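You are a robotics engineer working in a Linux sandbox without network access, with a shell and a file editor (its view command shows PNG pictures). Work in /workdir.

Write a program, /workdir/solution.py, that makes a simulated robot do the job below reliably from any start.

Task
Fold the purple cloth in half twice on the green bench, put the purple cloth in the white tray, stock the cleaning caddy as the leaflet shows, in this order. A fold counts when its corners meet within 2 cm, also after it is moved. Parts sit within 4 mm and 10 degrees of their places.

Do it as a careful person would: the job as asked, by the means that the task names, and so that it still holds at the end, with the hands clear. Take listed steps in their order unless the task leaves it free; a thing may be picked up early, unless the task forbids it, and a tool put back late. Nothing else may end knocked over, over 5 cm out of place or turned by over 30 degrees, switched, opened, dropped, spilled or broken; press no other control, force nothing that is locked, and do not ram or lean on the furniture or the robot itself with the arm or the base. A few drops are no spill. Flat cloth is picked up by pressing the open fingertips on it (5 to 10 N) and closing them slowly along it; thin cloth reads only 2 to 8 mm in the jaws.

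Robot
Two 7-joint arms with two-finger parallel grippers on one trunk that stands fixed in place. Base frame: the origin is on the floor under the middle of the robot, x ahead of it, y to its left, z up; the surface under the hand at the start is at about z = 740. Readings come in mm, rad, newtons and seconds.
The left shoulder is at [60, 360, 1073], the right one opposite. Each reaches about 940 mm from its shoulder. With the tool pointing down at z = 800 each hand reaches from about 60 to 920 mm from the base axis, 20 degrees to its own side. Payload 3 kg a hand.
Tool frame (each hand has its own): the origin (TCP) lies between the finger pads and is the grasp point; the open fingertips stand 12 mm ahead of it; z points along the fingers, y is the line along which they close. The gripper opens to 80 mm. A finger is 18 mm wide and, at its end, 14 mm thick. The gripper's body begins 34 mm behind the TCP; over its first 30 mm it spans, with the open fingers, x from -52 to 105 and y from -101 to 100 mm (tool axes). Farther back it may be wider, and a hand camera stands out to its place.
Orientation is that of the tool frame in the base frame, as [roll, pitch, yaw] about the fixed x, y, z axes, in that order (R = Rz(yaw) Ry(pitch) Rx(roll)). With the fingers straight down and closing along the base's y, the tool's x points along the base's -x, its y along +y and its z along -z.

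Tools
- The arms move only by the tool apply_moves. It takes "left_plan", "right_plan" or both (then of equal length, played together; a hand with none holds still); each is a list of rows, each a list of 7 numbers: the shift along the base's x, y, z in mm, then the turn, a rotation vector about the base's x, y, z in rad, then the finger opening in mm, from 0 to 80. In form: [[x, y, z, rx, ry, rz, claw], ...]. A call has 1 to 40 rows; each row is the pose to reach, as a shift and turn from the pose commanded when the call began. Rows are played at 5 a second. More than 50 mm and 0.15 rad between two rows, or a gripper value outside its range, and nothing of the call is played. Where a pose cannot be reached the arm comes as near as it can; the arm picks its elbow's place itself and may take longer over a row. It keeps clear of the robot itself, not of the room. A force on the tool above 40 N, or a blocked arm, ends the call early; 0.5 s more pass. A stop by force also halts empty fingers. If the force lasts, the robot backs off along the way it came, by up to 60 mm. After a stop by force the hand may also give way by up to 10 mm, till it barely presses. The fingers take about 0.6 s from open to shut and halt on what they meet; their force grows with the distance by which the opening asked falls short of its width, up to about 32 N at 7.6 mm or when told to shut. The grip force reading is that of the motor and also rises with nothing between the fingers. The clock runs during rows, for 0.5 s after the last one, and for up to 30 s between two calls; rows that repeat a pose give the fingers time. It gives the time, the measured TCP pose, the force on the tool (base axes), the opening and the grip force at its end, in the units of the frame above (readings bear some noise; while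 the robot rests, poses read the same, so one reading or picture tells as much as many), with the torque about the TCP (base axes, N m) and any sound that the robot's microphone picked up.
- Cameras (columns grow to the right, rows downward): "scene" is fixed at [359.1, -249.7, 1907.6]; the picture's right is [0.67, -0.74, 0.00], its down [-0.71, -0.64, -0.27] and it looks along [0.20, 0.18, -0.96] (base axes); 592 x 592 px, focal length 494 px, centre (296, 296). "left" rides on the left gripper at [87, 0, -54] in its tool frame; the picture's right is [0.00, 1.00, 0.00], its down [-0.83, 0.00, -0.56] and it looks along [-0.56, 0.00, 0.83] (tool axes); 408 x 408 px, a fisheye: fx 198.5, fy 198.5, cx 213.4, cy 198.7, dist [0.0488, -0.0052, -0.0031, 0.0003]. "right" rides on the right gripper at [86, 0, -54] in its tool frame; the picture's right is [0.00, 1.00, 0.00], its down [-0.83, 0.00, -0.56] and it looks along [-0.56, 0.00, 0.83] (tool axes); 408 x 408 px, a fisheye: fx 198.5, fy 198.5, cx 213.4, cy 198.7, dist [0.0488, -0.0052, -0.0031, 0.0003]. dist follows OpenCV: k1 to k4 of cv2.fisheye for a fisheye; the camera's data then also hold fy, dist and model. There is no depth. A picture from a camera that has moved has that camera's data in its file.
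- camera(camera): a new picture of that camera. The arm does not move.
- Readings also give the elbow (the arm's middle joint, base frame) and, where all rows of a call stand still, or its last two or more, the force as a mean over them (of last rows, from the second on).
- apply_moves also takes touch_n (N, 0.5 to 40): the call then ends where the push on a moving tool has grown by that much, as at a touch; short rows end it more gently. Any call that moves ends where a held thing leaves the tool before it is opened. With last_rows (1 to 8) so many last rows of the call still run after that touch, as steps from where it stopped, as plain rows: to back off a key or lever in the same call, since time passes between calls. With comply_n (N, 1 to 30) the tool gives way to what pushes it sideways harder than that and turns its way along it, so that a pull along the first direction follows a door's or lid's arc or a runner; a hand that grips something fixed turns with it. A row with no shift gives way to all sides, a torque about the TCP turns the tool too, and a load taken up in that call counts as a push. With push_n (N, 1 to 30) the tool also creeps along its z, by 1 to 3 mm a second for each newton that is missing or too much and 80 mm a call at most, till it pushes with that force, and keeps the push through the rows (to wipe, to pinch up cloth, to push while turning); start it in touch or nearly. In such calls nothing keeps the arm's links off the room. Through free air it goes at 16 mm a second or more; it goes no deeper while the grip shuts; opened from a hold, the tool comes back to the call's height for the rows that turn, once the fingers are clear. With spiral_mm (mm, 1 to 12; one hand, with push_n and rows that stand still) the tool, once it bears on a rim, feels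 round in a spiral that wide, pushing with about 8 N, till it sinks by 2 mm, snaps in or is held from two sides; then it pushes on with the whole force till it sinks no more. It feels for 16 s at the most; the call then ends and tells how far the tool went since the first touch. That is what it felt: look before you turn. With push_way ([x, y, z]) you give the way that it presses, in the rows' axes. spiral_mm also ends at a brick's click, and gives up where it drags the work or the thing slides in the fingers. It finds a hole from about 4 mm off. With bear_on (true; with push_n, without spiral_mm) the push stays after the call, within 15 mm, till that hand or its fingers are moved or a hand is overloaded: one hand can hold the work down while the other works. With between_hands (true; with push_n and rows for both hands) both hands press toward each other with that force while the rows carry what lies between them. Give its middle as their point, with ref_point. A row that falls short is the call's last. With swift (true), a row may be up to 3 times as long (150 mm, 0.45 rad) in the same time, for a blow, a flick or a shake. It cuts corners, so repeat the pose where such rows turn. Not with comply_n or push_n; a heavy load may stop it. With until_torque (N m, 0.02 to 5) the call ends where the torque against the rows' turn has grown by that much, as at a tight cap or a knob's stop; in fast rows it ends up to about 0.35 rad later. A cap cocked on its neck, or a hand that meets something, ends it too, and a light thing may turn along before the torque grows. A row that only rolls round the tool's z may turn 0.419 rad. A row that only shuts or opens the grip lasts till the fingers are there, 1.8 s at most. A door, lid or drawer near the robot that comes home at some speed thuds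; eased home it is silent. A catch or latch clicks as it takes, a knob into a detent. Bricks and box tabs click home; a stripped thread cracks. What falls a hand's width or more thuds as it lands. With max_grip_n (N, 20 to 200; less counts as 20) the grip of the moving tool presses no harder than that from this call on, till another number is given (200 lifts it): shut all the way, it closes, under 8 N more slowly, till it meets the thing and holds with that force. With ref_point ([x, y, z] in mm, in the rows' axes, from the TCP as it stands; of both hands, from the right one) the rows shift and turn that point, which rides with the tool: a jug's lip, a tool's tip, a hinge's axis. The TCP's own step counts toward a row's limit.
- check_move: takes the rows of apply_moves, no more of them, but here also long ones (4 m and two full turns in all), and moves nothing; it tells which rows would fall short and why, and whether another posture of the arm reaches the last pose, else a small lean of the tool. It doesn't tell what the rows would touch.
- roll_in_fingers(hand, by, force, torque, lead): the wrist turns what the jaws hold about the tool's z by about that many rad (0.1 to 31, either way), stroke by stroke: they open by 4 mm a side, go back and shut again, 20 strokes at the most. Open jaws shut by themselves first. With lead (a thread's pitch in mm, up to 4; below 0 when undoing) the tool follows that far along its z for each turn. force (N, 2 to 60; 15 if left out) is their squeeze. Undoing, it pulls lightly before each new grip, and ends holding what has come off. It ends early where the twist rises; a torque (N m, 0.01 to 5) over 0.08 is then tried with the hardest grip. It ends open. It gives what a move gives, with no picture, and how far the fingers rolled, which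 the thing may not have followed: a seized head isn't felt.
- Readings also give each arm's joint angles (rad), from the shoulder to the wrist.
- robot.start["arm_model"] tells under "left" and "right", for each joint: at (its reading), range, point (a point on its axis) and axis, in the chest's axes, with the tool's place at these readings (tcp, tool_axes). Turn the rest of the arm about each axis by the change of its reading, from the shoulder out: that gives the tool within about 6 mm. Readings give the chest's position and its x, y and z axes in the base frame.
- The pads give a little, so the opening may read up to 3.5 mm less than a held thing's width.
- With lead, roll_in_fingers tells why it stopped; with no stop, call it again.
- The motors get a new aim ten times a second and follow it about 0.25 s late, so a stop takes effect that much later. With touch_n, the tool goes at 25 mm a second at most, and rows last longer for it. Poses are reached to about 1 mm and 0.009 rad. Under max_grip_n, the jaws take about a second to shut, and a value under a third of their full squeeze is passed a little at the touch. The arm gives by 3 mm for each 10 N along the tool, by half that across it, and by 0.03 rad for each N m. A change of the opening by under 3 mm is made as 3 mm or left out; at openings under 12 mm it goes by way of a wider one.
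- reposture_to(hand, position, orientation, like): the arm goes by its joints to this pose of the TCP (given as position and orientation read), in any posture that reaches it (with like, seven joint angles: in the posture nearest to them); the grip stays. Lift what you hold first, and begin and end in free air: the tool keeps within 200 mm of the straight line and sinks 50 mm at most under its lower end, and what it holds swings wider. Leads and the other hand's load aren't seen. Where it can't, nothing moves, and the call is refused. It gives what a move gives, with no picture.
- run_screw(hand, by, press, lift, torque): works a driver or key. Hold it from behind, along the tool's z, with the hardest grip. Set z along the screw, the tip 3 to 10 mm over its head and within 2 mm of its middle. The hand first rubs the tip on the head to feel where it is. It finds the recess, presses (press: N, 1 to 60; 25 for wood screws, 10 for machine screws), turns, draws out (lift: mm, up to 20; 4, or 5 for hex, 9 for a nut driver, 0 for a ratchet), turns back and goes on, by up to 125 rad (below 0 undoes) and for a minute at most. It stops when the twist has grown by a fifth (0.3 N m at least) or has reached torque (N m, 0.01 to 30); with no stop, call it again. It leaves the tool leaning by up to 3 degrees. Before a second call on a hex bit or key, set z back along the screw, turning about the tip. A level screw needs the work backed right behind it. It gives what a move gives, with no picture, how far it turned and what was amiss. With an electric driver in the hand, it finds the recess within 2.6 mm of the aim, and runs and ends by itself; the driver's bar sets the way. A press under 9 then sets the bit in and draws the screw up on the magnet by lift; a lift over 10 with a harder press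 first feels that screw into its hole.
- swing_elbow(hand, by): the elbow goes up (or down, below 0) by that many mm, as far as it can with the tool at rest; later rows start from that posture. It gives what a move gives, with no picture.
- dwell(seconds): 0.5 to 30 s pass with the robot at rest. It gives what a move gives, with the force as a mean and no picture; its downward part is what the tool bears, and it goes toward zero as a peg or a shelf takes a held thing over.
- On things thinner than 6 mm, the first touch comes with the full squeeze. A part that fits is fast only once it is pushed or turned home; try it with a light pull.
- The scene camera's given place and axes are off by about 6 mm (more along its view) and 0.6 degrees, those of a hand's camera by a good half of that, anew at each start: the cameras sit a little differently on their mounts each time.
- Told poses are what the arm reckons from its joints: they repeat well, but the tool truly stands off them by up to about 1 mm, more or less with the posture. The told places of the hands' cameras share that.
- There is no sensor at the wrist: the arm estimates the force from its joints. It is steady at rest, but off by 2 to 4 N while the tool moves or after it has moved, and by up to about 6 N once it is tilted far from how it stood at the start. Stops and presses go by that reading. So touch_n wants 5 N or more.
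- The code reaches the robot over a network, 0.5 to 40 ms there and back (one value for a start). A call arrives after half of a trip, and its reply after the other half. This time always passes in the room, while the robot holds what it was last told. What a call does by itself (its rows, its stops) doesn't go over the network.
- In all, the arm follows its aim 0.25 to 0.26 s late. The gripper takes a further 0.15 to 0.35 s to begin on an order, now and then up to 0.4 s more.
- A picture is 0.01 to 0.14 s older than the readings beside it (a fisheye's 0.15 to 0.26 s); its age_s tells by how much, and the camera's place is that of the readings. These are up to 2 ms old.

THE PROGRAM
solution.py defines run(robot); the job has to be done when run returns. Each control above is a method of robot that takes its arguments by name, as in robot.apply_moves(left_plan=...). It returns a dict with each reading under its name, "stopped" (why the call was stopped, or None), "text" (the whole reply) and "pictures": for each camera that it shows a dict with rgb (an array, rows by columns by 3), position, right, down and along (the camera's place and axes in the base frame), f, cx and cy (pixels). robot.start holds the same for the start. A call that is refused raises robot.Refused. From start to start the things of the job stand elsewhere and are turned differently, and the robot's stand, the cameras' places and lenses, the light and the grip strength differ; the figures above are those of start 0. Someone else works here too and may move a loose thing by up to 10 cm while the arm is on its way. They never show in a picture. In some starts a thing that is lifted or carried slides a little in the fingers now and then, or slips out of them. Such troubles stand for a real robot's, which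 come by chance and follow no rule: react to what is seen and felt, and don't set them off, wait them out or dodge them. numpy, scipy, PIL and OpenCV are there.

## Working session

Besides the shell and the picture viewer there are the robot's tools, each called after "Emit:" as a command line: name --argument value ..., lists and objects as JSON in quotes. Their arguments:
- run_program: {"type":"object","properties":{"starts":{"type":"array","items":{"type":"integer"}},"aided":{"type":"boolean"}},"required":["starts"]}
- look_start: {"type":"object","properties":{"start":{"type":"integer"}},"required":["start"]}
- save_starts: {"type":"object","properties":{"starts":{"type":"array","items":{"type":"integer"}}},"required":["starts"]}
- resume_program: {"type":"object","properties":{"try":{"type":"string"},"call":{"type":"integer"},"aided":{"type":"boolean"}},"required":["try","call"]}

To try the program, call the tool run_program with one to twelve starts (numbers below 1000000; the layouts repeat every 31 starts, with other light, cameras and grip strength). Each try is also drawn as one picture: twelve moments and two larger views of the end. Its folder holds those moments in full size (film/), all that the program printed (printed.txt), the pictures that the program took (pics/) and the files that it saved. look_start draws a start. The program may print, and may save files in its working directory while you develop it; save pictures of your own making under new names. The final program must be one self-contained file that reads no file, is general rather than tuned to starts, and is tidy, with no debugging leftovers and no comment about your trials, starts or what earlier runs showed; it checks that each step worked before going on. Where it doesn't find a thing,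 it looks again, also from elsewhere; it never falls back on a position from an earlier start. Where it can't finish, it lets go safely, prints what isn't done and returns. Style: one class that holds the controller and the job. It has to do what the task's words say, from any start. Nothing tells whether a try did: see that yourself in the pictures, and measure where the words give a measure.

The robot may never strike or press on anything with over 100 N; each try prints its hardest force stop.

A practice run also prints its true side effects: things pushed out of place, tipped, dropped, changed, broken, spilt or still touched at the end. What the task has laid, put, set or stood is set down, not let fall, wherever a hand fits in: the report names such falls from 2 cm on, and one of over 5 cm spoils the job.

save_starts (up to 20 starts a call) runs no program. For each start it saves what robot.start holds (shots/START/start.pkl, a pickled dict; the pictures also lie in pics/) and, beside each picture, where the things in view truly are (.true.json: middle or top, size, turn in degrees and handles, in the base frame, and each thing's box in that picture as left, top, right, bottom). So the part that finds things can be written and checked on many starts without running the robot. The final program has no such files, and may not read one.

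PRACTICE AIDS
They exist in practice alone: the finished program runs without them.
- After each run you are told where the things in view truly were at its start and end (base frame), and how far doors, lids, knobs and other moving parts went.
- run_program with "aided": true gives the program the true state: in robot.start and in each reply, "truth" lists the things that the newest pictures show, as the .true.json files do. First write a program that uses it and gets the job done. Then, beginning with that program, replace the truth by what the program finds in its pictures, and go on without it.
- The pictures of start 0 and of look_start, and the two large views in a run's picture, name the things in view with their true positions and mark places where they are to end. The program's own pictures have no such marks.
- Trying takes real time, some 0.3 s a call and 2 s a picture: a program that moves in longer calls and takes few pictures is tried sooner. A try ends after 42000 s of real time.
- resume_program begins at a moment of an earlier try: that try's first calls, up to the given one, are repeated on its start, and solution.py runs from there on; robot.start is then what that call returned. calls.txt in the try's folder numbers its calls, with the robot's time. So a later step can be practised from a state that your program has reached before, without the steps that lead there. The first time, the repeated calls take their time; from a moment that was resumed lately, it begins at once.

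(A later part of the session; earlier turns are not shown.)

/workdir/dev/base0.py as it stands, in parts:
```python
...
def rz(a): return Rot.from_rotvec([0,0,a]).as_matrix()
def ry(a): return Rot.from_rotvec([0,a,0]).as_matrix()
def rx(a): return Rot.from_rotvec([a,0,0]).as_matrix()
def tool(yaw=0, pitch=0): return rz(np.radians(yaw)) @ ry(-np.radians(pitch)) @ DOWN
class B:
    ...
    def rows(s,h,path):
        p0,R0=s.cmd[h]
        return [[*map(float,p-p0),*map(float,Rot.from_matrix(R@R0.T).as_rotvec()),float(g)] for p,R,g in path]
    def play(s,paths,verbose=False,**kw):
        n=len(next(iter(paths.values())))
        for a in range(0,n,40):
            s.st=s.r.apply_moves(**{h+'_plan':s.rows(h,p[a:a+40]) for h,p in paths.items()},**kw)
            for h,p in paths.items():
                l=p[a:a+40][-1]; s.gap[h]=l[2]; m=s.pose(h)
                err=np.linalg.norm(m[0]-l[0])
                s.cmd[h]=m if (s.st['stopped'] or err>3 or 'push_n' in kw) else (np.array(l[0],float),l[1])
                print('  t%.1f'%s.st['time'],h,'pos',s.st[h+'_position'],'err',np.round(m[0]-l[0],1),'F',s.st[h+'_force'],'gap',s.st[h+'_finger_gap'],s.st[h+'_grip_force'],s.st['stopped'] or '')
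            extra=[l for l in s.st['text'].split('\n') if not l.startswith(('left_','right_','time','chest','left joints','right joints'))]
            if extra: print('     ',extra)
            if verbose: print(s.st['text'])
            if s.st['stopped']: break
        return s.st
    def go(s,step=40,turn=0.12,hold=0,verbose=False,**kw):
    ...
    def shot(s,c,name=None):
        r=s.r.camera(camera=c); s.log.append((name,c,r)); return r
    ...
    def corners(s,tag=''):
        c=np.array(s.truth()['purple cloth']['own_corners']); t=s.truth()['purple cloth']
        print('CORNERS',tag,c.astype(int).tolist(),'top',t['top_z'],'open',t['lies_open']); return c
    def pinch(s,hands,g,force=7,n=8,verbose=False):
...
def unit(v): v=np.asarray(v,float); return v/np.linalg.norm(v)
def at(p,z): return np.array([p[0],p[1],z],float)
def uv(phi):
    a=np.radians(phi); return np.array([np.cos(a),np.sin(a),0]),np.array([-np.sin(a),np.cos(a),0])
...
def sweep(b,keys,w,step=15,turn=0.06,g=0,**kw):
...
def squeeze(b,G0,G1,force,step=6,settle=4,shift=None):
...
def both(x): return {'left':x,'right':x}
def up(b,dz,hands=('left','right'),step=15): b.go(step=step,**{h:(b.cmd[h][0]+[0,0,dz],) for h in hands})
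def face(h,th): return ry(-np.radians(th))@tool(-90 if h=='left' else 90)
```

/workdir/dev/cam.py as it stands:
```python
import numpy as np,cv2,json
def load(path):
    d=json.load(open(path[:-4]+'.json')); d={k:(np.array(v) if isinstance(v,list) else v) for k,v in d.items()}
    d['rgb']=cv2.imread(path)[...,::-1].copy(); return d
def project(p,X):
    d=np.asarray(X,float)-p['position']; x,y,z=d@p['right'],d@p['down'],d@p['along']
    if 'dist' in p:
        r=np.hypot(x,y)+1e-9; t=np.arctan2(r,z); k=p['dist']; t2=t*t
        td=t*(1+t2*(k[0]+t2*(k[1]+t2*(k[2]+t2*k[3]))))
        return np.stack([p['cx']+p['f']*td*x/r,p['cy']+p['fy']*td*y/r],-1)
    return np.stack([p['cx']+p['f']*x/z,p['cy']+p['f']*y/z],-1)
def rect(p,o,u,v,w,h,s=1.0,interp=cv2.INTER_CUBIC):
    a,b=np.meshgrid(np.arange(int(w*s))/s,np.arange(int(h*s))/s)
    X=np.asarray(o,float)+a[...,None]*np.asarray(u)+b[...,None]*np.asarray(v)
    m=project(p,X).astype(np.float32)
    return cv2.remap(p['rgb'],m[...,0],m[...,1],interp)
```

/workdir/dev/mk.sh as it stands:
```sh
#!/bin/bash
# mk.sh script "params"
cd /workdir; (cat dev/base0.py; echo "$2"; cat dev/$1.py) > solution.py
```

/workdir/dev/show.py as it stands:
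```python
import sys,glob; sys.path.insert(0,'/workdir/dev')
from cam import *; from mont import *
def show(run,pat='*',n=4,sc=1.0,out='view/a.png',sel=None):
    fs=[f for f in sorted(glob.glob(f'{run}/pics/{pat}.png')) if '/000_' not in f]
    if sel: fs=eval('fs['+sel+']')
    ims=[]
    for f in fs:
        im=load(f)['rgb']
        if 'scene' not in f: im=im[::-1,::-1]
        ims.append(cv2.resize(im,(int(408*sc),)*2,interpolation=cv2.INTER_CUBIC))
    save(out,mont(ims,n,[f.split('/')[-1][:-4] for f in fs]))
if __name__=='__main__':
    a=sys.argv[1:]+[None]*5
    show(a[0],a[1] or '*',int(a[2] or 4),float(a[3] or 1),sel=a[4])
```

View /workdir/view/a.png

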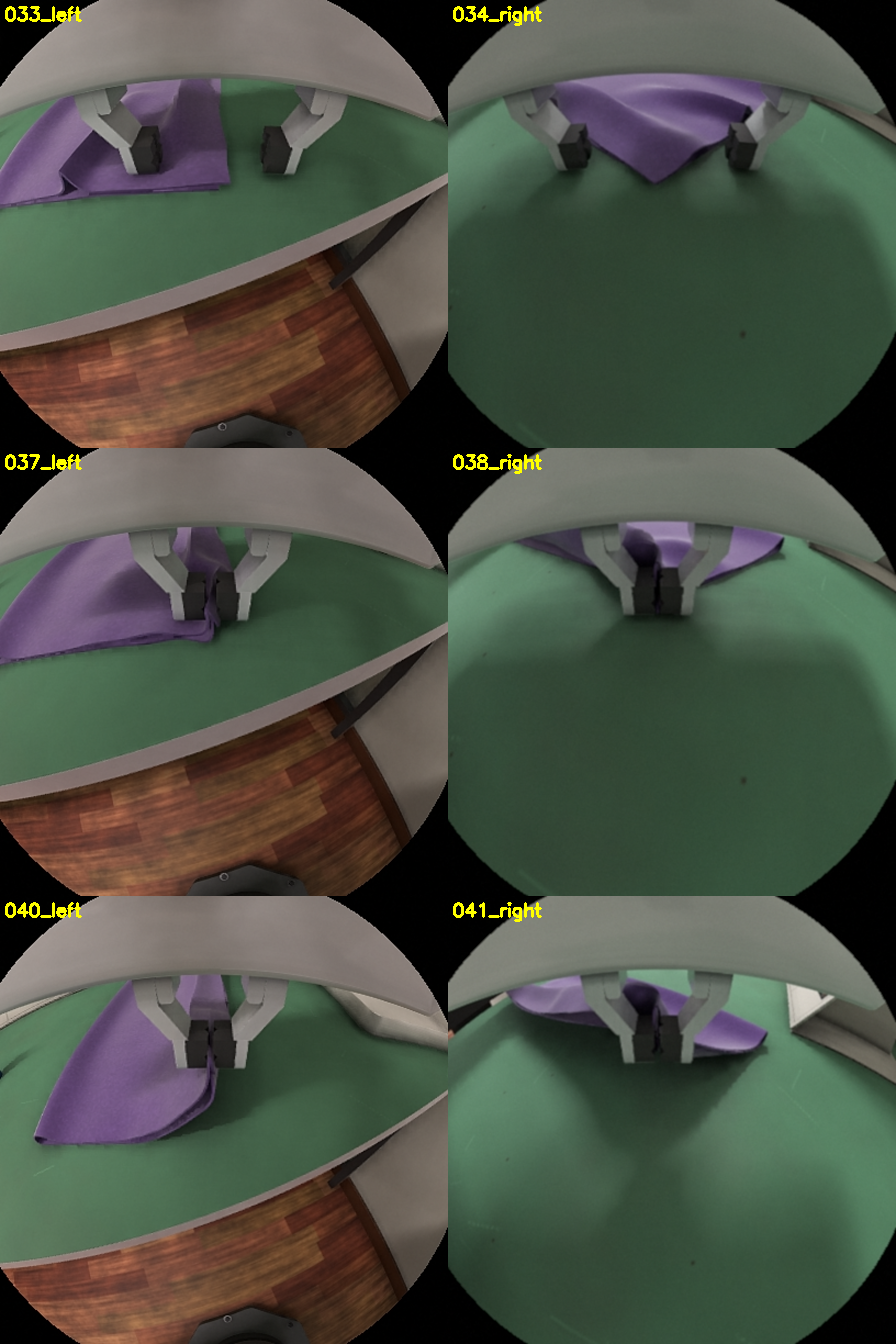

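```bash
cd /workdir; cat >> dev/base0.py <<'EOF'
def lean(R,ydir,tilt):
    y=unit([ydir[0],ydir[1],0])
    return Rot.from_rotvec(np.cross(y,[0,0,1])*np.radians(tilt)).as_matrix()@R
def plow(b,T,U,g=44,inner=22,tilt=2,F=8,steps=(34,24,14,0),z0=900,pics=False):
    # T: hand -> (edge point, R)
    P={h:(p+U*(inner-g/2),lean(R,U,tilt)) for h,(p,R) in T.items()}
    b.go(**{h:(at(p,z0),R,g) for h,(p,R) in P.items()})
    b.go(**{h:(at(p,759),) for h,(p,R) in P.items()})
    b.play({h:[(b.cmd[h][0],b.cmd[h][1],g)]*5 for h in P},push_n=F)
    b.play({h:[(b.cmd[h][0],b.cmd[h][1],x) for x in steps] for h in P},push_n=F)
    b.play({h:[(b.cmd[h][0],b.cmd[h][1],0)]*3 for h in P})
    if pics:
        for h in P: b.shot(h)
EOF
cat > dev/e13.py <<'EOF'
def run(robot):
    b=B(robot)
    NL,NR,FR,FL=b.corners()
    v=unit(NL-NR); yaw=np.degrees(np.arctan2(-v[0],v[1])); u,v=uv(yaw)
    plow(b,{'left':(NL-v*SIDE,tool(yaw-90)),'right':(NR+v*SIDE,tool(yaw+90))},u,inner=INNER,tilt=TILT,z0=950,pics=True); b.corners()
    c=(b.cmd['left'][0]+b.cmd['right'][0])/2; w=np.linalg.norm(b.cmd['left'][0]-b.cmd['right'][0])
    phi=70; U,V=uv(phi); A=np.array([475,-110,740.]); m=A-V*177
    H=1115
    sweep(b,[[*c,yaw,0,0],[*(c+u*20+[0,0,60]),yaw,0,0]],w,step=25); b.corners()
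    b.shot('left');b.shot('right')
    sweep(b,[[*(c+u*20+[0,0,60]),yaw,0,0],[*at(c+u*90,H),yaw,0,0]],w,step=25); b.corners()
    sweep(b,[[*at(c+u*90,H),yaw,0,0],[*at(m-U*15,H),phi,0,0]],w); b.corners()
    sweep(b,[[*at(m-U*15,H),phi,0,0],[*at(m,H-30),phi,0,0],[*at(m+U*50,H-85),phi,0,-12],[*at(m+U*175,910),phi,0,-30]],w,step=12); NL,NR,FR,FL=b.corners()
    v=unit(FL-FR); ph=np.degrees(np.arctan2(-v[0],v[1])); U2,V2=uv(ph); e=(FL+FR)/2
    sweep(b,[[*at(m+U*175,910),phi,0,-30],[*at(e+U2*115,855),ph,0,-15],[*at(e+U2*55,800),ph,0,0],[*at(e+U2*(INNER+5),768),ph,0,0],[*at(e+U2*INNER,759),ph,0,0]],w,step=10); b.corners()
    b.shot('left');b.shot('right')
    b.play({h:[(b.cmd[h][0],b.cmd[h][1],0)]*4 for h in b.cmd},push_n=5)
    b.play({h:[(b.cmd[h][0]-U2*x/2,b.cmd[h][1],x) for x in (12,20,28,36,44,44)] for h in b.cmd}); b.corners()
    up(b,50); b.corners()
    b.shot('left');b.shot('right')
    up(b,100,step=40)
EOF
dev/mk.sh e13 "SIDE=16;INNER=22;TILT=1.5"
```

```text
(no output)
```

Emit:
run_program --starts '[0]' --aided true

```text
start 0: the program ran to its end; ended at 39 s after 22 calls; force stops 0; side effects: none; picture: runs/018_start0/film.png
truly, at the start (base frame, mm): purple cloth middle [683.0, -84.0, 741.0], its own corners [[472.0, 55.0, 741.0], [542.0, -293.0, 741.0], [891.0, -219.0, 741.0], [823.0, 120.0, 741.0]], 100% lying open; green bench top [797.0, 283.0, 740.0], turned -90.0 degrees; tray top [625.0, -454.0, 744.0], turned -109.0 degrees; teal mister middle [757.0, 320.0, 794.0], turned -142.0 degrees; red dust blower middle [660.0, 394.0, 799.0], turned 12.0 degrees; yellow lens brush middle [721.0, 376.0, 792.0], turned -72.0 degrees; blue swab tube middle [675.0, 146.0, 781.0], turned 41.0 degrees; orange squeegee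 middle [726.0, 232.0, 771.0], turned -53.0 degrees; white mister cap middle [857.0, 288.0, 753.0], turned 81.0 degrees; cleaning caddy middle [547.0, 288.0, 757.0], turned -90.0 degrees; brass thumb nut middle [599.0, 538.0, 753.0], turned -90.0 degrees; brass thumb nut middle [547.0, 578.0, 753.0], turned -90.0 degrees
truly, at the end (base frame, mm): purple cloth middle [804.0, -217.0, 750.0], its own corners [[808.0, -268.0, 746.0], [889.0, -354.0, 741.0], [739.0, -242.0, 763.0], [722.0, -125.0, 741.0]], 28% lying open; green bench top [797.0, 283.0, 740.0], turned -90.0 degrees; tray top [625.0, -454.0, 744.0], turned -109.0 degrees; teal mister middle [757.0, 320.0, 794.0], turned -142.0 degrees; red dust blower middle [660.0, 394.0, 799.0], turned 12.0 degrees; yellow lens brush middle [721.0, 376.0, 792.0], turned -72.0 degrees; blue swab tube middle [675.0, 146.0, 781.0], turned 41.0 degrees; orange squeegee middle [726.0, 232.0, 771.0], turned -53.0 degrees; leaflet middle [994.0, 174.0, 873.0], turned -90.0 degrees; white tray middle [625.0, -454.0, 755.0], turned -109.0 degrees; cleaning caddy middle [547.0, 288.0, 757.0], turned -90.0 degrees
pose is now the measured one
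      ['stopped in row 3 (left hand): the held thing left the tool; the commanded pose is now the measured one']
CORNERS  [[456, 41, 742], [556, -281, 788], [862, -247, 741], [807, 103, 741]] top 799.0 open 0.96
  t18.5 left pos [564.2, 56.3, 1115.4] err [0.1 0.6 0.4] F [0.0, -1.2, -1.5] gap 0.0 24.9 
  t18.5 right pos [627.0, -259.3, 1114.8] err [-0.3 -0.8 -0.2] F [0.4, -0.3, 0.4] gap 2.3 9.4 
CORNERS  [[650, -290, 783], [628, -266, 1101], [554, -281, 782], [726, -125, 741]] top 1112.0 open 0.23
  t22.7 left pos [485.8, -129.7, 1114.4] err [ 0.2  0.1 -0.6] F [0.2, -0.9, -1.9] gap 0.0 24.3 
  t22.7 right pos [786.5, -240.1, 1114.4] err [-0.3 -0.7 -0.6] F [0.1, -0.5, -0.6] gap 2.3 9.6 
CORNERS  [[793, -292, 781], [793, -243, 1101], [737, -237, 783], [724, -126, 741]] top 1112.0 open 0.14
  t28.2 left pos [550.5, 48.6, 909.9] err [-0.1 -0.1 -0.1] F [-1.0, -0.5, 0.8] gap 0.0 24.6 
  t28.2 right pos [851.6, -60.7, 910.3] err [-0.2  0.2  0.3] F [0.9, 0.1, 0.4] gap 2.3 9.9 
CORNERS  [[809, -265, 748], [864, -66, 903], [739, -242, 763], [722, -125, 741]] top 914.0 open 0.3
  t33.0 left pos [785.3, 6.1, 860.0] err [ 56.1  27.8 101. ] F [-1.6, 0.5, -0.3] gap 0.0 24.6 
  t33.0 right pos [870.0, -308.4, 860.1] err [ 94.7  30.5 101.1] F [0.1, -0.1, -0.2] gap 2.3 9.8 
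      ['left hand out of reach, approached as far as the arm can: row 21 (row 21: the arm is stretched; short by 9.0 mm and 0.017 rad)']
CORNERS  [[808, -268, 747], [872, -319, 849], [739, -241, 762], [722, -125, 741]] top 861.0 open 0.25
  t34.3 left pos [785.8, 6.3, 853.9] err [ 0.5  0.2 -6.1] F [-1.1, -0.5, -0.1] gap 0.0 25.0 
  t34.3 right pos [870.5, -310.6, 851.2] err [ 0.5 -2.2 -8.9] F [0.3, -0.1, 0.7] gap 2.3 9.4 
  t36.0 left pos [763.7, 3.3, 854.0] err [-0.3  0.2  0.1] F [1.4, -1.1, -1.5] gap 44.1 0.1 
  t36.0 right pos [848.6, -314.5, 850.8] err [-0.1 -0.7 -0.4] F [-0.4, -0.5, 0.4] gap 43.7 0.0 
CORNERS  [[808, -268, 746], [889, -354, 741], [739, -242, 763], [722, -125, 741]] top 773.0 open 0.28
  t37.3 left pos [764.2, 2.4, 904.0] err [ 0.2 -0.7  0.1] F [-0.5, -0.7, -2.3] gap 44.1 0.1 
  t37.3 right pos [848.7, -314.6, 901.1] err [-0.  -0.8 -0.1] F [0.5, -0.7, 0.0] gap 43.7 0.0 
CORNERS  [[808, -268, 746], [889, -354, 741], [739, -242, 763], [722, -125, 741]] top 773.0 open 0.28
  t38.6 left pos [763.2, 3.1, 1005.0] err [-0.8 -0.   1.1] F [0.2, 0.3, -1.4] gap 44.1 0.1 
  t38.6 right pos [848.2, -314.0, 1001.8] err [-0.5 -0.2  0.6] F [-0.1, -1.1, 1.2] gap 43.7 0.1
```

```bash
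cd /workdir; head -24 runs/018_start0/printed.txt; python3 dev/show.py runs/018_start0 '*' 2 1.1 0:4
```

```text
CORNERS  [[472, 55, 741], [542, -293, 741], [891, -219, 741], [823, 120, 741]] top 750.0 open 1.0
  t3.6 left pos [475.5, 38.6, 949.8] err [ 0.3 -0.7 -0.2] F [1.2, -1.7, 0.9] gap 44.1 0.1 
  t3.6 right pos [538.4, -277.8, 949.7] err [-0.4 -0.5 -0.3] F [0.5, -0.1, -0.1] gap 44.1 0.1 
  t5.1 left pos [475.1, 38.9, 759.4] err [-0.1 -0.4  0.4] F [-0.8, -0.8, -1.7] gap 44.1 0.1 
  t5.1 right pos [538.4, -276.7, 759.3] err [-0.4  0.6  0.3] F [0.1, -0.5, 0.2] gap 44.1 0.0 
  t6.6 left pos [475.6, 39.1, 753.0] err [ 0.4 -0.2 -6. ] F [-2.2, -2.4, 7.0] gap 44.1 0.1 
  t6.6 right pos [538.8, -277.1, 752.7] err [-0.   0.2 -6.3] F [-2.7, -0.7, 8.2] gap 44.1 0.4 
  t13.1 left pos [475.6, 37.9, 753.6] err [ 0.  -1.2  0.6] F [-2.0, -2.7, 7.9] gap 7.0 5.9 
  t13.1 right pos [539.4, -276.2, 754.0] err [0.6 0.9 1.3] F [0.2, 1.8, 8.3] gap 2.3 9.5 
  t14.2 left pos [475.6, 37.9, 753.6] err [0. 0. 0.] F [-2.0, -2.8, 7.9] gap 7.0 5.3 
  t14.2 right pos [539.4, -276.2, 754.0] err [0. 0. 0.] F [0.2, 1.9, 8.3] gap 2.3 9.8 
CORNERS  [[470, 54, 740], [541, -283, 740], [861, -247, 741], [808, 104, 741]] top 752.0 open 0.96
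  t15.4 left pos [492.1, 43.2, 800.4] err [ -3.4   1.3 -13.4] F [-1.4, -2.1, -1.6] gap 0.0 24.6 stopped in row 3 (left hand): the held thing left the tool; the commanded pose is now the measured one
  t15.4 right pos [554.6, -273.8, 801.8] err [ -4.1  -1.5 -12. ] F [0.9, -0.2, 0.4] gap 2.3 9.3 stopped in row 3 (left hand): the held thing left the tool; the commanded pose is now the measured one
      ['stopped in row 3 (left hand): the held thing left the tool; the commanded pose is now the measured one']
CORNERS  [[456, 41, 742], [556, -281, 788], [862, -247, 741], [807, 103, 741]] top 799.0 open 0.96
  t18.5 left pos [564.2, 56.3, 1115.4] err [0.1 0.6 0.4] F [0.0, -1.2, -1.5] gap 0.0 24.9 
  t18.5 right pos [627.0, -259.3, 1114.8] err [-0.3 -0.8 -0.2] F [0.4, -0.3, 0.4] gap 2.3 9.4 
CORNERS  [[650, -290, 783], [628, -266, 1101], [554, -281, 782], [726, -125, 741]] top 1112.0 open 0.23
  t22.7 left pos [485.8, -129.7, 1114.4] err [ 0.2  0.1 -0.6] F [0.2, -0.9, -1.9] gap 0.0 24.3 
  t22.7 right pos [786.5, -240.1, 1114.4] err [-0.3 -0.7 -0.6] F [0.1, -0.5, -0.6] gap 2.3 9.6 
CORNERS  [[793, -292, 781], [793, -243, 1101], [737, -237, 783], [724, -126, 741]] top 1112.0 open 0.14
  t28.2 left pos [550.5, 48.6, 909.9] err [-0.1 -0.1 -0.1] F [-1.0, -0.5, 0.8] gap 0.0 24.6 
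  t28.2 right pos [851.6, -60.7, 910.3] err [-0.2  0.2  0.3] F [0.9, 0.1, 0.4] gap 2.3 9.9 
```

View /workdir/view/a.png

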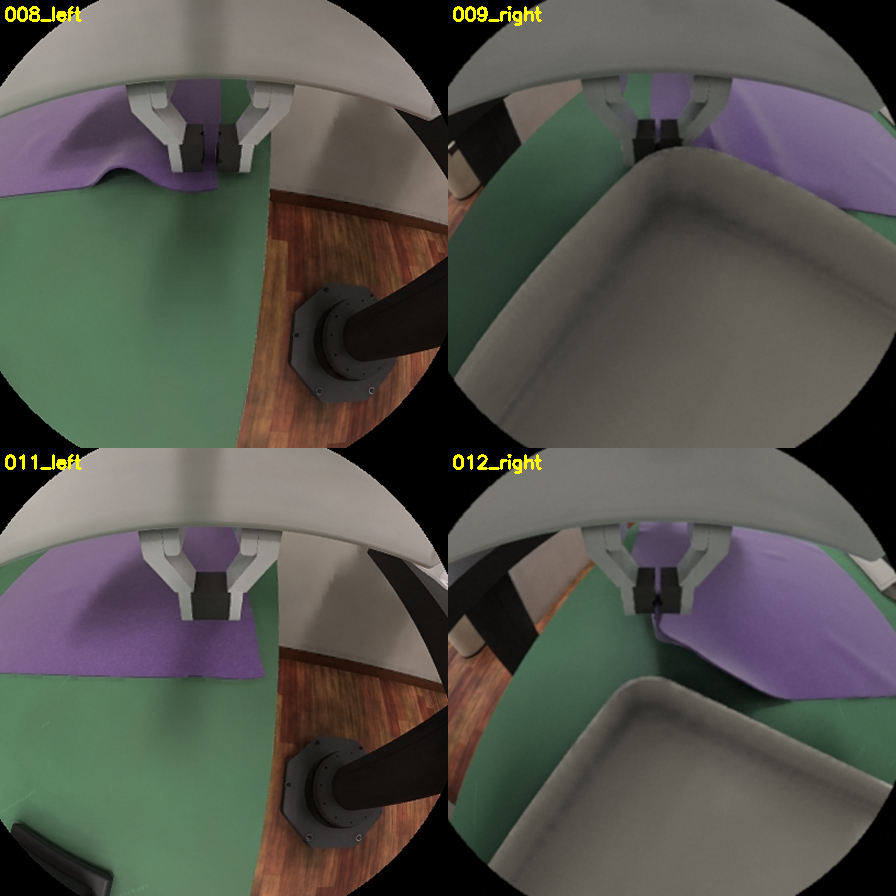

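```bash
cd /workdir; python3 - <<'EOF'
s=open('dev/base0.py').read()
s=s.replace("                print('  t%.1f'","                if not QUIET: print('  t%.1f'").replace("            if extra: print('     ',extra)","            if extra: print('     ',[e[:110] for e in extra])").replace("DOWN = ","QUIET=False\nDOWN = ",1)
s=s.replace("        print('CORNERS',tag,c.astype(int).tolist(),'top',t['top_z'],'open',t['lies_open']); return c","        if tag is not None: print('CORNERS',tag,c.astype(int).tolist(),'top',t['top_z'],'open',t['lies_open'])\n        return c")
open('dev/base0.py','w').write(s)
EOF
cat > dev/e14.py <<'EOF'
def run(robot):
    b=B(robot); b.gap=both(40)
    a1,b1,b0,a0=b.corners()
    E=unit(at(b0-a0,0)); U=np.array([-E[1],E[0],0]); ph=np.degrees(np.arctan2(E[1],E[0]))
    R={'left':tool(ph-90),'right':tool(ph+90)}
    if MEAS:
        for name,p in (('table',a0+E*150-U*40),('two',a0+E*150+U*90)):
            b.go(left=(at(a0+[0,150,0],900),R['left'],40),right=(at(p,800),R['right'],40)); b.go(right=(at(p,759),))
            o=[]
            for F in (3,6,10,16,24):
                b.play({'right':[(b.cmd['right'][0],b.cmd['right'][1],40)]*6},push_n=F); o.append((b.st['right_position'][2],b.st['right_force'][2]))
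            print(name,o); up(b,60,('right',))
    for g,inner,tilt,F,side,pin in TRIALS:
        a1,b1,b0,a0=b.corners(None)
        D={'left':E,'right':-E}
        C={'left':(a0,a1),'right':(b0,b1)}
        P={}
        for h in D:
            e=min(c@D[h] for c in C[h]); u=max(c@U for c in C[h])
            P[h]=at(D[h]*(e+inner-g/2)+U*(u+side),800)
        b.go(**{h:(P[h],lean(R[h],D[h],tilt),g) for h in D})
        b.go(**{h:(at(P[h],759),) for h in D})
        b.play({h:[(b.cmd[h][0],b.cmd[h][1],g)]*5 for h in D},push_n=F)
        z0=[b.st[h+'_position'][2] for h in D]; tq=[np.round(np.dot(b.st[h+'_wrist_torque'],np.cross(D[h],[0,0,1])),2) for h in D]
        steps=list(np.linspace(g,14,int(round((g-14)/12))+1)[1:])+[0]
        b.play({h:[(b.cmd[h][0]+D[h]*pin*(g-x)/2,b.cmd[h][1],x) for x in steps] for h in D},push_n=F)
        g1=[(b.st[h+'_finger_gap'],b.st[h+'_grip_force']) for h in D]
        b.go(step=15,**{h:(b.cmd[h][0]+D[h]*10+[0,0,45],) for h in D})
        a1,b1,b0,a0=b.corners(None)
        print((g,inner,tilt,F,side,pin),'z',z0,'tq',[float(t) for t in tq],g1,'lift L',a0[2],a1[2],'R',b0[2],b1[2],[(b.st[h+'_finger_gap'],b.st[h+'_grip_force']) for h in D],flush=True)
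        if PICS: b.shot('left');b.shot('right')
        b.go(step=10,**{h:(at(P[h]+D[h]*(pin*g/2-6),759),R[h]) for h in D})
        b.play({h:[(b.cmd[h][0],b.cmd[h][1],0)]*4 for h in D},push_n=5)
        b.play({h:[(b.cmd[h][0]-D[h]*x/2*pin,b.cmd[h][1],x) for x in (14,28,42,g,g)] for h in D})
        up(b,45); b.corners('   ')
EOF
dev/mk.sh e14 "QUIET=True;MEAS=1;PICS=1;TRIALS=[(56,40,2.5,10,18,0),(56,40,2.5,10,18,1),(46,30,3,10,18,0),(70,50,2,10,18,0)]"
```

```text
(no output)
```

Emit:
resume_program --try "012_start0" --call 20 --aided true

```text
start 0: the program ran to its end; ended at 145 s after 60 calls; force stops 0; side effects: none; picture: runs/019_start0/film.png
truly, at the start (base frame, mm): purple cloth middle [683.0, -84.0, 741.0], its own corners [[472.0, 55.0, 741.0], [542.0, -293.0, 741.0], [891.0, -219.0, 741.0], [823.0, 120.0, 741.0]], 100% lying open; green bench top [797.0, 283.0, 740.0], turned -90.0 degrees; tray top [625.0, -454.0, 744.0], turned -109.0 degrees; teal mister middle [757.0, 320.0, 794.0], turned -142.0 degrees; red dust blower middle [660.0, 394.0, 799.0], turned 12.0 degrees; yellow lens brush middle [721.0, 376.0, 792.0], turned -72.0 degrees; blue swab tube middle [675.0, 146.0, 781.0], turned 41.0 degrees; orange squeegee middle [726.0, 232.0, 771.0], turned -53.0 degrees; white mister cap middle [857.0, 288.0, 753.0], turned 81.0 degrees; cleaning caddy middle [547.0, 288.0, 757.0], turned -90.0 degrees; brass thumb nut middle [599.0, 538.0, 753.0], turned -90.0 degrees; brass thumb nut middle [547.0, 578.0, 753.0], turned -90.0 degrees
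truly, at the end (base frame, mm): purple cloth middle [684.0, -109.0, 744.0], its own corners [[507.0, -141.0, 758.0], [785.0, -239.0, 744.0], [779.0, -236.0, 748.0], [511.0, -130.0, 741.0]], 46% lying open; green bench top [797.0, 283.0, 740.0], turned -90.0 degrees; teal mister middle [757.0, 320.0, 794.0], turned -142.0 degrees; red dust blower middle [660.0, 394.0, 799.0], turned 12.0 degrees; yellow lens brush middle [721.0, 376.0, 792.0], turned -72.0 degrees; blue swab tube middle [675.0, 146.0, 781.0], turned 41.0 degrees; orange squeegee middle [726.0, 232.0, 771.0], turned -53.0 degrees; white mister cap middle [857.0, 288.0, 753.0], turned 81.0 degrees; white tray middle [625.0, -454.0, 755.0], turned -109.0 degrees; cleaning caddy middle [547.0, 288.0, 757.0], turned -90.0 degrees; leaflet middle [994.0, 174.0, 873.0], turned -90.0 degrees
CORNERS  [[483, -112, 742], [815, -234, 743], [815, -232, 741], [483, -108, 741]] top 758.0 open 0.48
table [(752.2, 0.7), (751.7, 7.3), (751.7, 9.1), (751.7, 16.9), (751.7, 23.7)]
two [(754.1, 2.8), (753.8, 5.3), (753.6, 10.4), (753.6, 14.6), (753.6, 23.2)]
      ['left hand out of reach, approached as far as the arm can: row 1 (row 1: the arm would meet the other arm; shor']
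(56, 40, 2.5, 10, 18, 0) z [754.1, 753.4] tq [0.28, 0.14] [(8.2, 9.5), (6.6, 7.7)] lift L 775.0 783.0 R 741.0 782.0 [(7.0, 5.9), (2.3, 32.0)]
      ['stopped in row 4 (left hand): the held thing left the tool; the commanded pose is now the measured one']
CORNERS     [[518, -138, 742], [787, -228, 743], [789, -238, 741], [519, -115, 741]] top 773.0 open 0.47
      ['left hand out of reach, approached as far as the arm can: row 4 (row 4: the arm would meet the other arm; shor']
(56, 40, 2.5, 10, 18, 1) z [753.8, 753.1] tq [-0.49, 0.04] [(10.5, 29.8), (7.0, 5.5)] lift L 768.0 787.0 R 782.0 789.0 [(9.8, 26.7), (6.2, 3.5)]
CORNERS     [[514, -138, 758], [794, -230, 741], [784, -237, 745], [517, -120, 741]] top 766.0 open 0.47
(46, 30, 3, 10, 18, 0) z [754.0, 753.5] tq [-0.56, 0.03] [(9.8, 30.6), (8.2, 7.1)] lift L 744.0 803.0 R 788.0 782.0 [(9.0, 28.9), (3.9, 32.0)]
CORNERS     [[507, -139, 750], [791, -239, 741], [781, -238, 744], [501, -131, 745]] top 761.0 open 0.47
(70, 50, 2, 10, 18, 0) z [753.8, 753.1] tq [-0.27, -0.01] [(3.1, 29.4), (8.2, 11.3)] lift L 777.0 801.0 R 792.0 788.0 [(3.1, 29.1), (6.6, 6.2)]
CORNERS     [[507, -141, 758], [785, -239, 744], [779, -236, 748], [511, -130, 741]] top 768.0 open 0.46
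```

```bash
cd /workdir; python3 dev/show.py runs/019_start0 '*' 4 0.8
```

```text
(no output)
```

View /workdir/view/a.png

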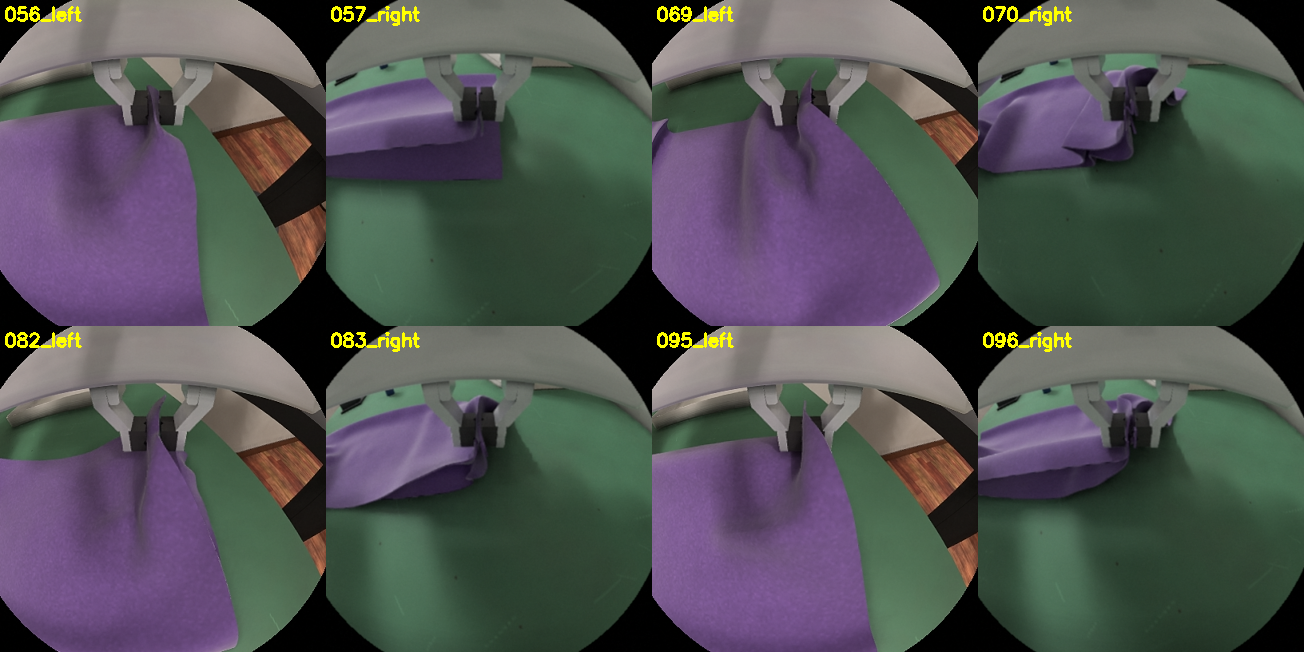

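```bash
cd /workdir; cat > dev/e15.py <<'EOF'
def run(robot):
    b=B(robot)
    NL,NR,FR,FL=b.corners()
    v=unit(NL-NR); yaw=np.degrees(np.arctan2(-v[0],v[1])); u,v=uv(yaw)
    g=40; ins=28; sl=32; sr=24
    pl=NL+u*ins-v*sl; pr=NR+u*ins+v*sr
    b.go(left=(at(pl,950),tool(yaw-90),g),right=(at(pr,950),tool(yaw+90),g))
    b.go(left=(at(pl,760),),right=(at(pr,760),))
    b.play({h:[(b.cmd[h][0],b.cmd[h][1],g)]*4 for h in b.cmd},push_n=7)
    b.play({h:[(b.cmd[h][0],b.cmd[h][1],x) for x in (32,24,16,0)] for h in b.cmd},push_n=7); b.corners()
    c=(b.cmd['left'][0]+b.cmd['right'][0])/2; w=np.linalg.norm(b.cmd['left'][0]-b.cmd['right'][0])
    phi=PHI; U,V=uv(phi); A=np.array([430,-90,740.]); m=A-V*(sl+w/2)
    sweep(b,[[*c,yaw,0,0],[*(c+u*20+[0,0,60]),yaw,0,0],[*at(c+u*90,1105),yaw,0,0],[*at(m-U*15,1105),phi,0,0]],w,step=25); b.corners()
    sweep(b,[[*at(m-U*15,1105),phi,0,0],[*at(m,1075),phi,0,0],[*at(m+U*50,1020),phi,0,-12],[*at(m+U*175,900),phi,0,-30]],w,step=12); NL,NR,FR,FL=b.corners()
    b.shot('left');b.shot('right')
    v=unit(FL-FR); ph=np.degrees(np.arctan2(-v[0],v[1])); U2,V2=uv(ph); e=FR+V2*(sr+w/2)
    sweep(b,[[*at(m+U*175,900),phi,0,-30],[*at(e+U2*110,860),ph,0,-15],[*at(e+U2*45,800),ph,0,0],[*at(e+U2*26,772),ph,0,0],[*at(e+U2*(ins+2),759),ph,0,0]],w,step=10); b.corners()
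    squeeze(b,both(0),both(g),5); b.corners()
    up(b,50); b.corners()
    b.shot('left');b.shot('right')
    b.go(left=([500,80,900],tool(-120)),right=([600,-230,900],tool(90)))
    b.go(left=([532,31,830],tool(-120)),right=([420,-130,880],tool(70)))
    for yw in (0,-15,-30):
      for th in (45,60,75,90):
        Rz=rz(np.radians(yw)); d=Rz[:,0]
        k=[(at(A-d*20,830),Rz@face('right',th/2),60),(at(A-d*30,760),Rz@face('right',th),60),(at(A+d*8,741),Rz@face('right',th),60)]
        print(yw,th,robot.check_move(right_plan=b.rows('right',k))['text'][:330])
EOF
dev/mk.sh e15 "PHI=60"
```

```text
(no output)
```

Emit:
run_program --starts '[0]' --aided true

```text
start 0: the program ran to its end; ended at 36 s after 28 calls; force stops 0; side effects: none; picture: runs/020_start0/film.png
truly, at the start (base frame, mm): purple cloth middle [683.0, -84.0, 741.0], its own corners [[472.0, 55.0, 741.0], [542.0, -293.0, 741.0], [891.0, -219.0, 741.0], [823.0, 120.0, 741.0]], 100% lying open; green bench top [797.0, 283.0, 740.0], turned -90.0 degrees; tray top [625.0, -454.0, 744.0], turned -109.0 degrees; teal mister middle [757.0, 320.0, 794.0], turned -142.0 degrees; red dust blower middle [660.0, 394.0, 799.0], turned 12.0 degrees; yellow lens brush middle [721.0, 376.0, 792.0], turned -72.0 degrees; blue swab tube middle [675.0, 146.0, 781.0], turned 41.0 degrees; orange squeegee middle [726.0, 232.0, 771.0], turned -53.0 degrees; white mister cap middle [857.0, 288.0, 753.0], turned 81.0 degrees; cleaning caddy middle [547.0, 288.0, 757.0], turned -90.0 degrees; brass thumb nut middle [599.0, 538.0, 753.0], turned -90.0 degrees; brass thumb nut middle [547.0, 578.0, 753.0], turned -90.0 degrees
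truly, at the end (base frame, mm): purple cloth middle [632.0, -111.0, 742.0], its own corners [[441.0, -93.0, 743.0], [748.0, -265.0, 743.0], [747.0, -270.0, 741.0], [434.0, -104.0, 741.0]], 51% lying open; green bench top [797.0, 283.0, 740.0], turned -90.0 degrees; tray top [625.0, -454.0, 744.0], turned -109.0 degrees; teal mister middle [757.0, 320.0, 794.0], turned -142.0 degrees; red dust blower middle [660.0, 394.0, 799.0], turned 12.0 degrees; yellow lens brush middle [721.0, 376.0, 792.0], turned -72.0 degrees; blue swab tube middle [675.0, 146.0, 781.0], turned 41.0 degrees; orange squeegee middle [726.0, 232.0, 771.0], turned -53.0 degrees; white mister cap middle [857.0, 288.0, 753.0], turned 81.0 degrees; cleaning caddy middle [547.0, 288.0, 757.0], turned -90.0 degrees; white tray middle [625.0, -454.0, 755.0], turned -109.0 degrees
2  1.2  0.7] F [-2.6, 2.0, 0.0] gap 2.3 31.6 
CORNERS  [[516, 54, 872], [817, -131, 897], [750, -262, 741], [441, -90, 741]] top 913.0 open 0.51
  t26.3 left pos [483.5, -79.5, 758.8] err [-0.  -0.2 -0.2] F [-0.5, -0.6, 1.4] gap 2.3 30.2 
  t26.3 right pos [743.6, -224.0, 760.3] err [-0.   0.1  1.3] F [-0.4, -0.6, 0.1] gap 2.3 31.5 
CORNERS  [[450, -82, 743], [757, -250, 743], [751, -261, 741], [441, -90, 741]] top 767.0 open 0.47
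  t27.6 left pos [483.5, -79.8, 755.1] err [-0.  -0.5 -3.9] F [-0.1, -0.6, 1.5] gap 2.3 30.4 
  t27.6 right pos [744.0, -224.0, 754.4] err [ 0.4  0.1 -4.6] F [-1.3, -1.3, 4.7] gap 2.3 32.3 
  t29.7 left pos [484.2, -79.5, 754.7] err [ 0.7  0.3 -0.4] F [-0.2, 1.1, 6.3] gap 40.2 0.1 
  t29.7 right pos [744.4, -223.5, 754.7] err [0.4 0.5 0.3] F [1.1, -0.3, 4.7] gap 39.8 0.1 
CORNERS  [[443, -95, 748], [749, -265, 743], [748, -269, 741], [434, -104, 741]] top 759.0 open 0.51
  t31.0 left pos [483.6, -78.3, 801.4] err [-0.6  1.2 -3.3] F [1.5, -0.8, -2.6] gap 40.6 0.1 
  t31.0 right pos [743.5, -224.7, 801.9] err [-0.9 -1.2 -2.8] F [0.4, 0.6, -0.5] gap 40.2 0.0 
CORNERS  [[441, -93, 743], [748, -265, 743], [747, -270, 741], [434, -104, 741]] top 759.0 open 0.51
  t34.3 left pos [499.9, 79.4, 900.4] err [-0.1 -0.6  0.4] F [-0.5, -1.5, -2.1] gap 40.6 0.0 
  t34.3 right pos [599.7, -229.4, 900.8] err [-0.3  0.6  0.8] F [0.4, 0.2, 0.6] gap 40.2 0.1 
  t36.2 left pos [532.3, 30.2, 830.4] err [ 0.3 -0.8  0.4] F [-0.2, 1.4, 0.7] gap 40.6 0.1 
  t36.2 right pos [419.4, -129.2, 879.7] err [-0.6  0.8 -0.3] F [0.2, 0.0, 0.3] gap 40.2 0.0 
0 45 every row is in reach
0 60 every row is in reach
0 75 every row is in reach
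0 90 right hand would fall short: row 2, 3 (row 2: the arm would meet the robot's body; short by 7.0 mm and 0.087 rad; no clear posture reaches the last pose from here; it does with the tool turned by [0.0, 0.192, -0.192] rad about the base axes)
-15 45 every row is in reach
-15 60 every row is in reach
-15 75 every row is in reach
-15 90 right hand would fall short: row 2, 3 (row 2: the arm would meet the robot's body; short by 7.0 mm and 0.07 rad; no clear posture reaches the last pose from here; it does with the tool turned by [-0.052, -0.175, -0.192] rad about the base axes)
-30 45 every row is in reach
-30 60 every row is in reach
-30 75 every row is in reach
-30 90 right hand would fall short: row 2, 3 (row 2: the arm would meet the robot's body; short by 4.0 mm and 0.035 rad; another posture of the arm reaches the last pose)
```

```bash
cd /workdir; grep -v '^  t' runs/020_start0/printed.txt | head -12; sed -n 8,11p runs/020_start0/printed.txt; python3 dev/show.py runs/020_start0 '*' 4 0.8
```

```text
CORNERS  [[472, 55, 741], [542, -293, 741], [891, -219, 741], [823, 120, 741]] top 750.0 open 1.0
CORNERS  [[484, 54, 741], [552, -288, 741], [874, -227, 741], [806, 118, 741]] top 756.0 open 0.94
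CORNERS  [[419, -112, 1074], [722, -290, 1077], [729, -272, 775], [414, -132, 777]] top 1103.0 open 0.08
CORNERS  [[516, 54, 872], [817, -131, 897], [750, -262, 741], [441, -90, 741]] top 913.0 open 0.51
CORNERS  [[450, -82, 743], [757, -250, 743], [751, -261, 741], [441, -90, 741]] top 767.0 open 0.47
CORNERS  [[443, -95, 748], [749, -265, 743], [748, -269, 741], [434, -104, 741]] top 759.0 open 0.51
CORNERS  [[441, -93, 743], [748, -265, 743], [747, -270, 741], [434, -104, 741]] top 759.0 open 0.51
0 45 every row is in reach
0 60 every row is in reach
0 75 every row is in reach
0 90 right hand would fall short: row 2, 3 (row 2: the arm would meet the robot's body; short by 7.0 mm and 0.087 rad; no clear posture reaches the last pose from here; it does with the tool turned by [0.0, 0.192, -0.192] rad about the base axes)
-15 45 every row is in reach
  t9.3 left pos [506.6, 28.4, 753.8] err [ 0.  -0.4  0. ] F [-1.5, -2.2, 6.5] gap 2.3 30.5 
  t9.3 right pos [565.5, -263.4, 753.5] err [0.3 0.  0.1] F [-0.4, -1.3, 7.1] gap 2.3 31.7 
CORNERS  [[484, 54, 741], [552, -288, 741], [874, -227, 741], [806, 118, 741]] top 756.0 open 0.94
  t15.9 left pos [449.2, -118.4, 1101.6] err [-1.   0.6 -3.4] F [0.8, -1.1, -1.5] gap 2.3 30.3 
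```

View /workdir/view/a.png

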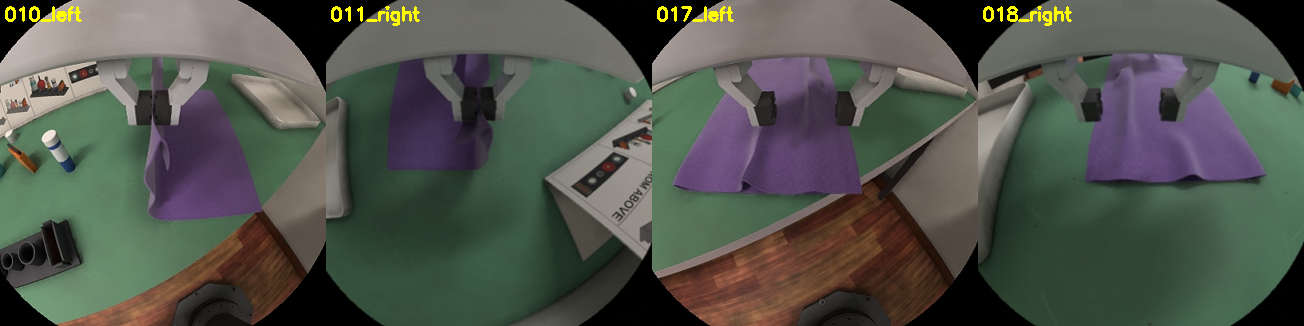

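```bash
cd /workdir; cat >> dev/base0.py <<'EOF'
def hand(h,phi,th=0,rho=0):
    # th: fingers point along +U ; rho: fingers point outward along the bar
    s=1 if h=='left' else -1
    return rz(np.radians(phi))@ry(-np.radians(th))@rx(s*np.radians(rho))@tool(-90*s)
def bar2(k,w,g=0):
    x,y,z,phi,thl,thr,rl,rr=k; u,v=uv(phi); c=np.array([x,y,z],float)
    return {'left':(c+v*w/2,hand('left',phi,thl,rl),g),'right':(c-v*w/2,hand('right',phi,thr,rr),g)}
def rows2(keys,w,step=15,turn=0.06,g=0):
    P={'left':[],'right':[]}
    keys=[np.array(k,float) for k in keys]
    for a,e in zip(keys,keys[1:]):
        n=int(np.ceil(max(np.linalg.norm(e[:3]-a[:3])/step,np.radians(np.abs(e[3:]-a[3:]).max())/turn,1)))
        for t in np.arange(1,n+1)/n:
            for h,r in bar2(a+(e-a)*t,w,g).items(): P[h].append(r)
    return P
EOF
cat > dev/e16.py <<'EOF'
def run(robot):
    b=B(robot); w=310
    b.go(**bar2([520,-100,950,0,0,0,0,0],w,40)); b.go(**bar2([560,-100,1110,20,0,0,0,0],w,40))
    def chk(keys):
        P={h:[bar2(k,w,40)[h] for k in keys] for h in b.cmd}
        t=robot.check_move(**{h+'_plan':b.rows(h,P[h]) for h in P})['text']
        return t.replace('the arm would meet the other arm','MEET').replace(' hand would fall short','').replace('no clear posture reaches the last pose from here','')[:150]
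    for y in (-170,-130,-80):
      for thl,rl,rr in ((0,0,15),(-30,0,15),(-30,-20,15),(-45,0,25),(-30,20,15)):
        x=612
        K=[[x,y,1110,60,thl/2,0,rl/2,rr/2],[x,y-15,1110,90,thl,0,rl,rr],[x,y+50,1030,90,thl,0,rl,rr],[x,y+175,910,90,0,15,0,30],[x,y+70,810,90,0,0,0,15],[x,y+15,760,90,0,0,0,10],[x,y+15,760,90,15,15,0,10]]
        print(y,thl,rl,rr,chk(K))
    for y in (-130,-30,40):
      for thr,rr,rl in ((0,0,15),(-30,0,20)):
        x=612
        K=[[x,y,1110,-30,0,thr/2,rl/2,rr/2],[x,y,1110,-60,0,thr/2,rl/2,rr/2],[x,y+15,1110,-90,0,thr,rl,rr],[x,y-50,1030,-90,0,thr,rl,rr],[x,y-175,910,-90,20,0,30,0],[x,y-70,810,-90,0,0,15,0],[x,y-15,760,-90,0,0,10,0]]
        print('neg',y,thr,rr,rl,chk(K))
EOF
dev/mk.sh e16 "QUIET=True"
```

```text
(no output)
```

Emit:
run_program --starts '[0]'

```text
start 0: the program ran to its end; ended at 5 s after 23 calls; force stops 0; side effects: none; picture: runs/021_start0/film.png
truly, at the start (base frame, mm): purple cloth middle [683.0, -84.0, 741.0], its own corners [[472.0, 55.0, 741.0], [542.0, -293.0, 741.0], [891.0, -219.0, 741.0], [823.0, 120.0, 741.0]], 100% lying open; green bench top [797.0, 283.0, 740.0], turned -90.0 degrees; tray top [625.0, -454.0, 744.0], turned -109.0 degrees; teal mister middle [757.0, 320.0, 794.0], turned -142.0 degrees; red dust blower middle [660.0, 394.0, 799.0], turned 12.0 degrees; yellow lens brush middle [721.0, 376.0, 792.0], turned -72.0 degrees; blue swab tube middle [675.0, 146.0, 781.0], turned 41.0 degrees; orange squeegee middle [726.0, 232.0, 771.0], turned -53.0 degrees; white mister cap middle [857.0, 288.0, 753.0], turned 81.0 degrees; cleaning caddy middle [547.0, 288.0, 757.0], turned -90.0 degrees; brass thumb nut middle [599.0, 538.0, 753.0], turned -90.0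 degrees; brass thumb nut middle [547.0, 578.0, 753.0], turned -90.0 degrees
truly, at the end (base frame, mm): purple cloth middle [683.0, -84.0, 741.0], its own corners [[472.0, 55.0, 741.0], [542.0, -293.0, 741.0], [891.0, -219.0, 741.0], [823.0, 120.0, 741.0]], 100% lying open; green bench top [797.0, 283.0, 740.0], turned -90.0 degrees; tray top [625.0, -454.0, 744.0], turned -109.0 degrees; teal mister middle [757.0, 320.0, 794.0], turned -142.0 degrees; red dust blower middle [660.0, 394.0, 799.0], turned 12.0 degrees; yellow lens brush middle [721.0, 376.0, 792.0], turned -72.0 degrees; blue swab tube middle [675.0, 146.0, 781.0], turned 41.0 degrees; orange squeegee middle [726.0, 232.0, 771.0], turned -53.0 degrees; white mister cap middle [857.0, 288.0, 753.0], turned 81.0 degrees; white tray middle [625.0, -454.0, 755.0], turned -109.0 degrees; cleaning caddy middle [547.0, 288.0, 757.0], turned -90.0 degrees
-170 0 0 15 left: row 2 (row 2: MEET; short by 70.0 mm and 0.384 rad; another posture of the arm reaches the last pose)
-170 -30 0 15 left: row 4 (row 4: MEET; short by 34.0 mm and 0.105 rad; another posture of the arm reaches the last pose)
-170 -30 -20 15 left: row 4 (row 4: MEET; short by 13.0 mm and 0.052 rad; another posture of the arm reaches the last pose)
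-170 -45 0 25 left: row 4 (row 4: MEET; short by 11.0 mm and 0.052 rad; another posture of the arm reaches the last pose)
-170 -30 20 15 left: row 2 (row 2: MEET; short by 43.0 mm and 0.244 rad; another posture of the arm reaches the last pose)
-130 0 0 15 left: row 2 (row 2: MEET; short by 59.0 mm and 0.332 rad; another posture of the arm reaches the last pose)
-130 -30 0 15 every row is in reach
-130 -30 -20 15 every row is in reach
-130 -45 0 25 left: row 5, 6 (row 5: MEET; short by 88.0 mm and 0.0 rad; another posture of the arm reaches the last pose)
-130 -30 20 15 left: row 2, 4 (row 2: MEET; short by 33.0 mm and 0.192 rad; another posture of the arm reaches the last pose)
-80 0 0 15 left: row 2, 5, 6 (row 2: MEET; short by 46.0 mm and 0.262 rad; another posture of the arm reaches the last pose)
-80 -30 0 15 left: row 5, 6 (row 5: MEET; short by 38.0 mm and 0.0 rad; another posture of the arm reaches the last pose)
-80 -30 -20 15 left: row 5, 6 (row 5: MEET; short by 38.0 mm and 0.0 rad; another posture of the arm reaches the last pose)
-80 -45 0 25 every row is in reach
-80 -30 20 15 left: row 5, 6 (row 5: MEET; short by 38.0 mm and 0.0 rad; another posture of the arm reaches the last pose)
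neg -130 0 0 15 left: row 2, 3, 4, 5, 6, 7 (row 2: the arm is stretched; short by 26.0 mm and 0.175 rad; )
neg -130 -30 0 20 left: row 2, 3, 4, 5, 6, 7 (row 2: the arm is stretched; short by 21.0 mm and 0.122 rad; )
neg -30 0 0 15 every row is in reach
neg -30 -30 0 20 every row is in reach
neg 40 0 0 15 every row is in reach
neg 40 -30 0 20 every row is in reach
```

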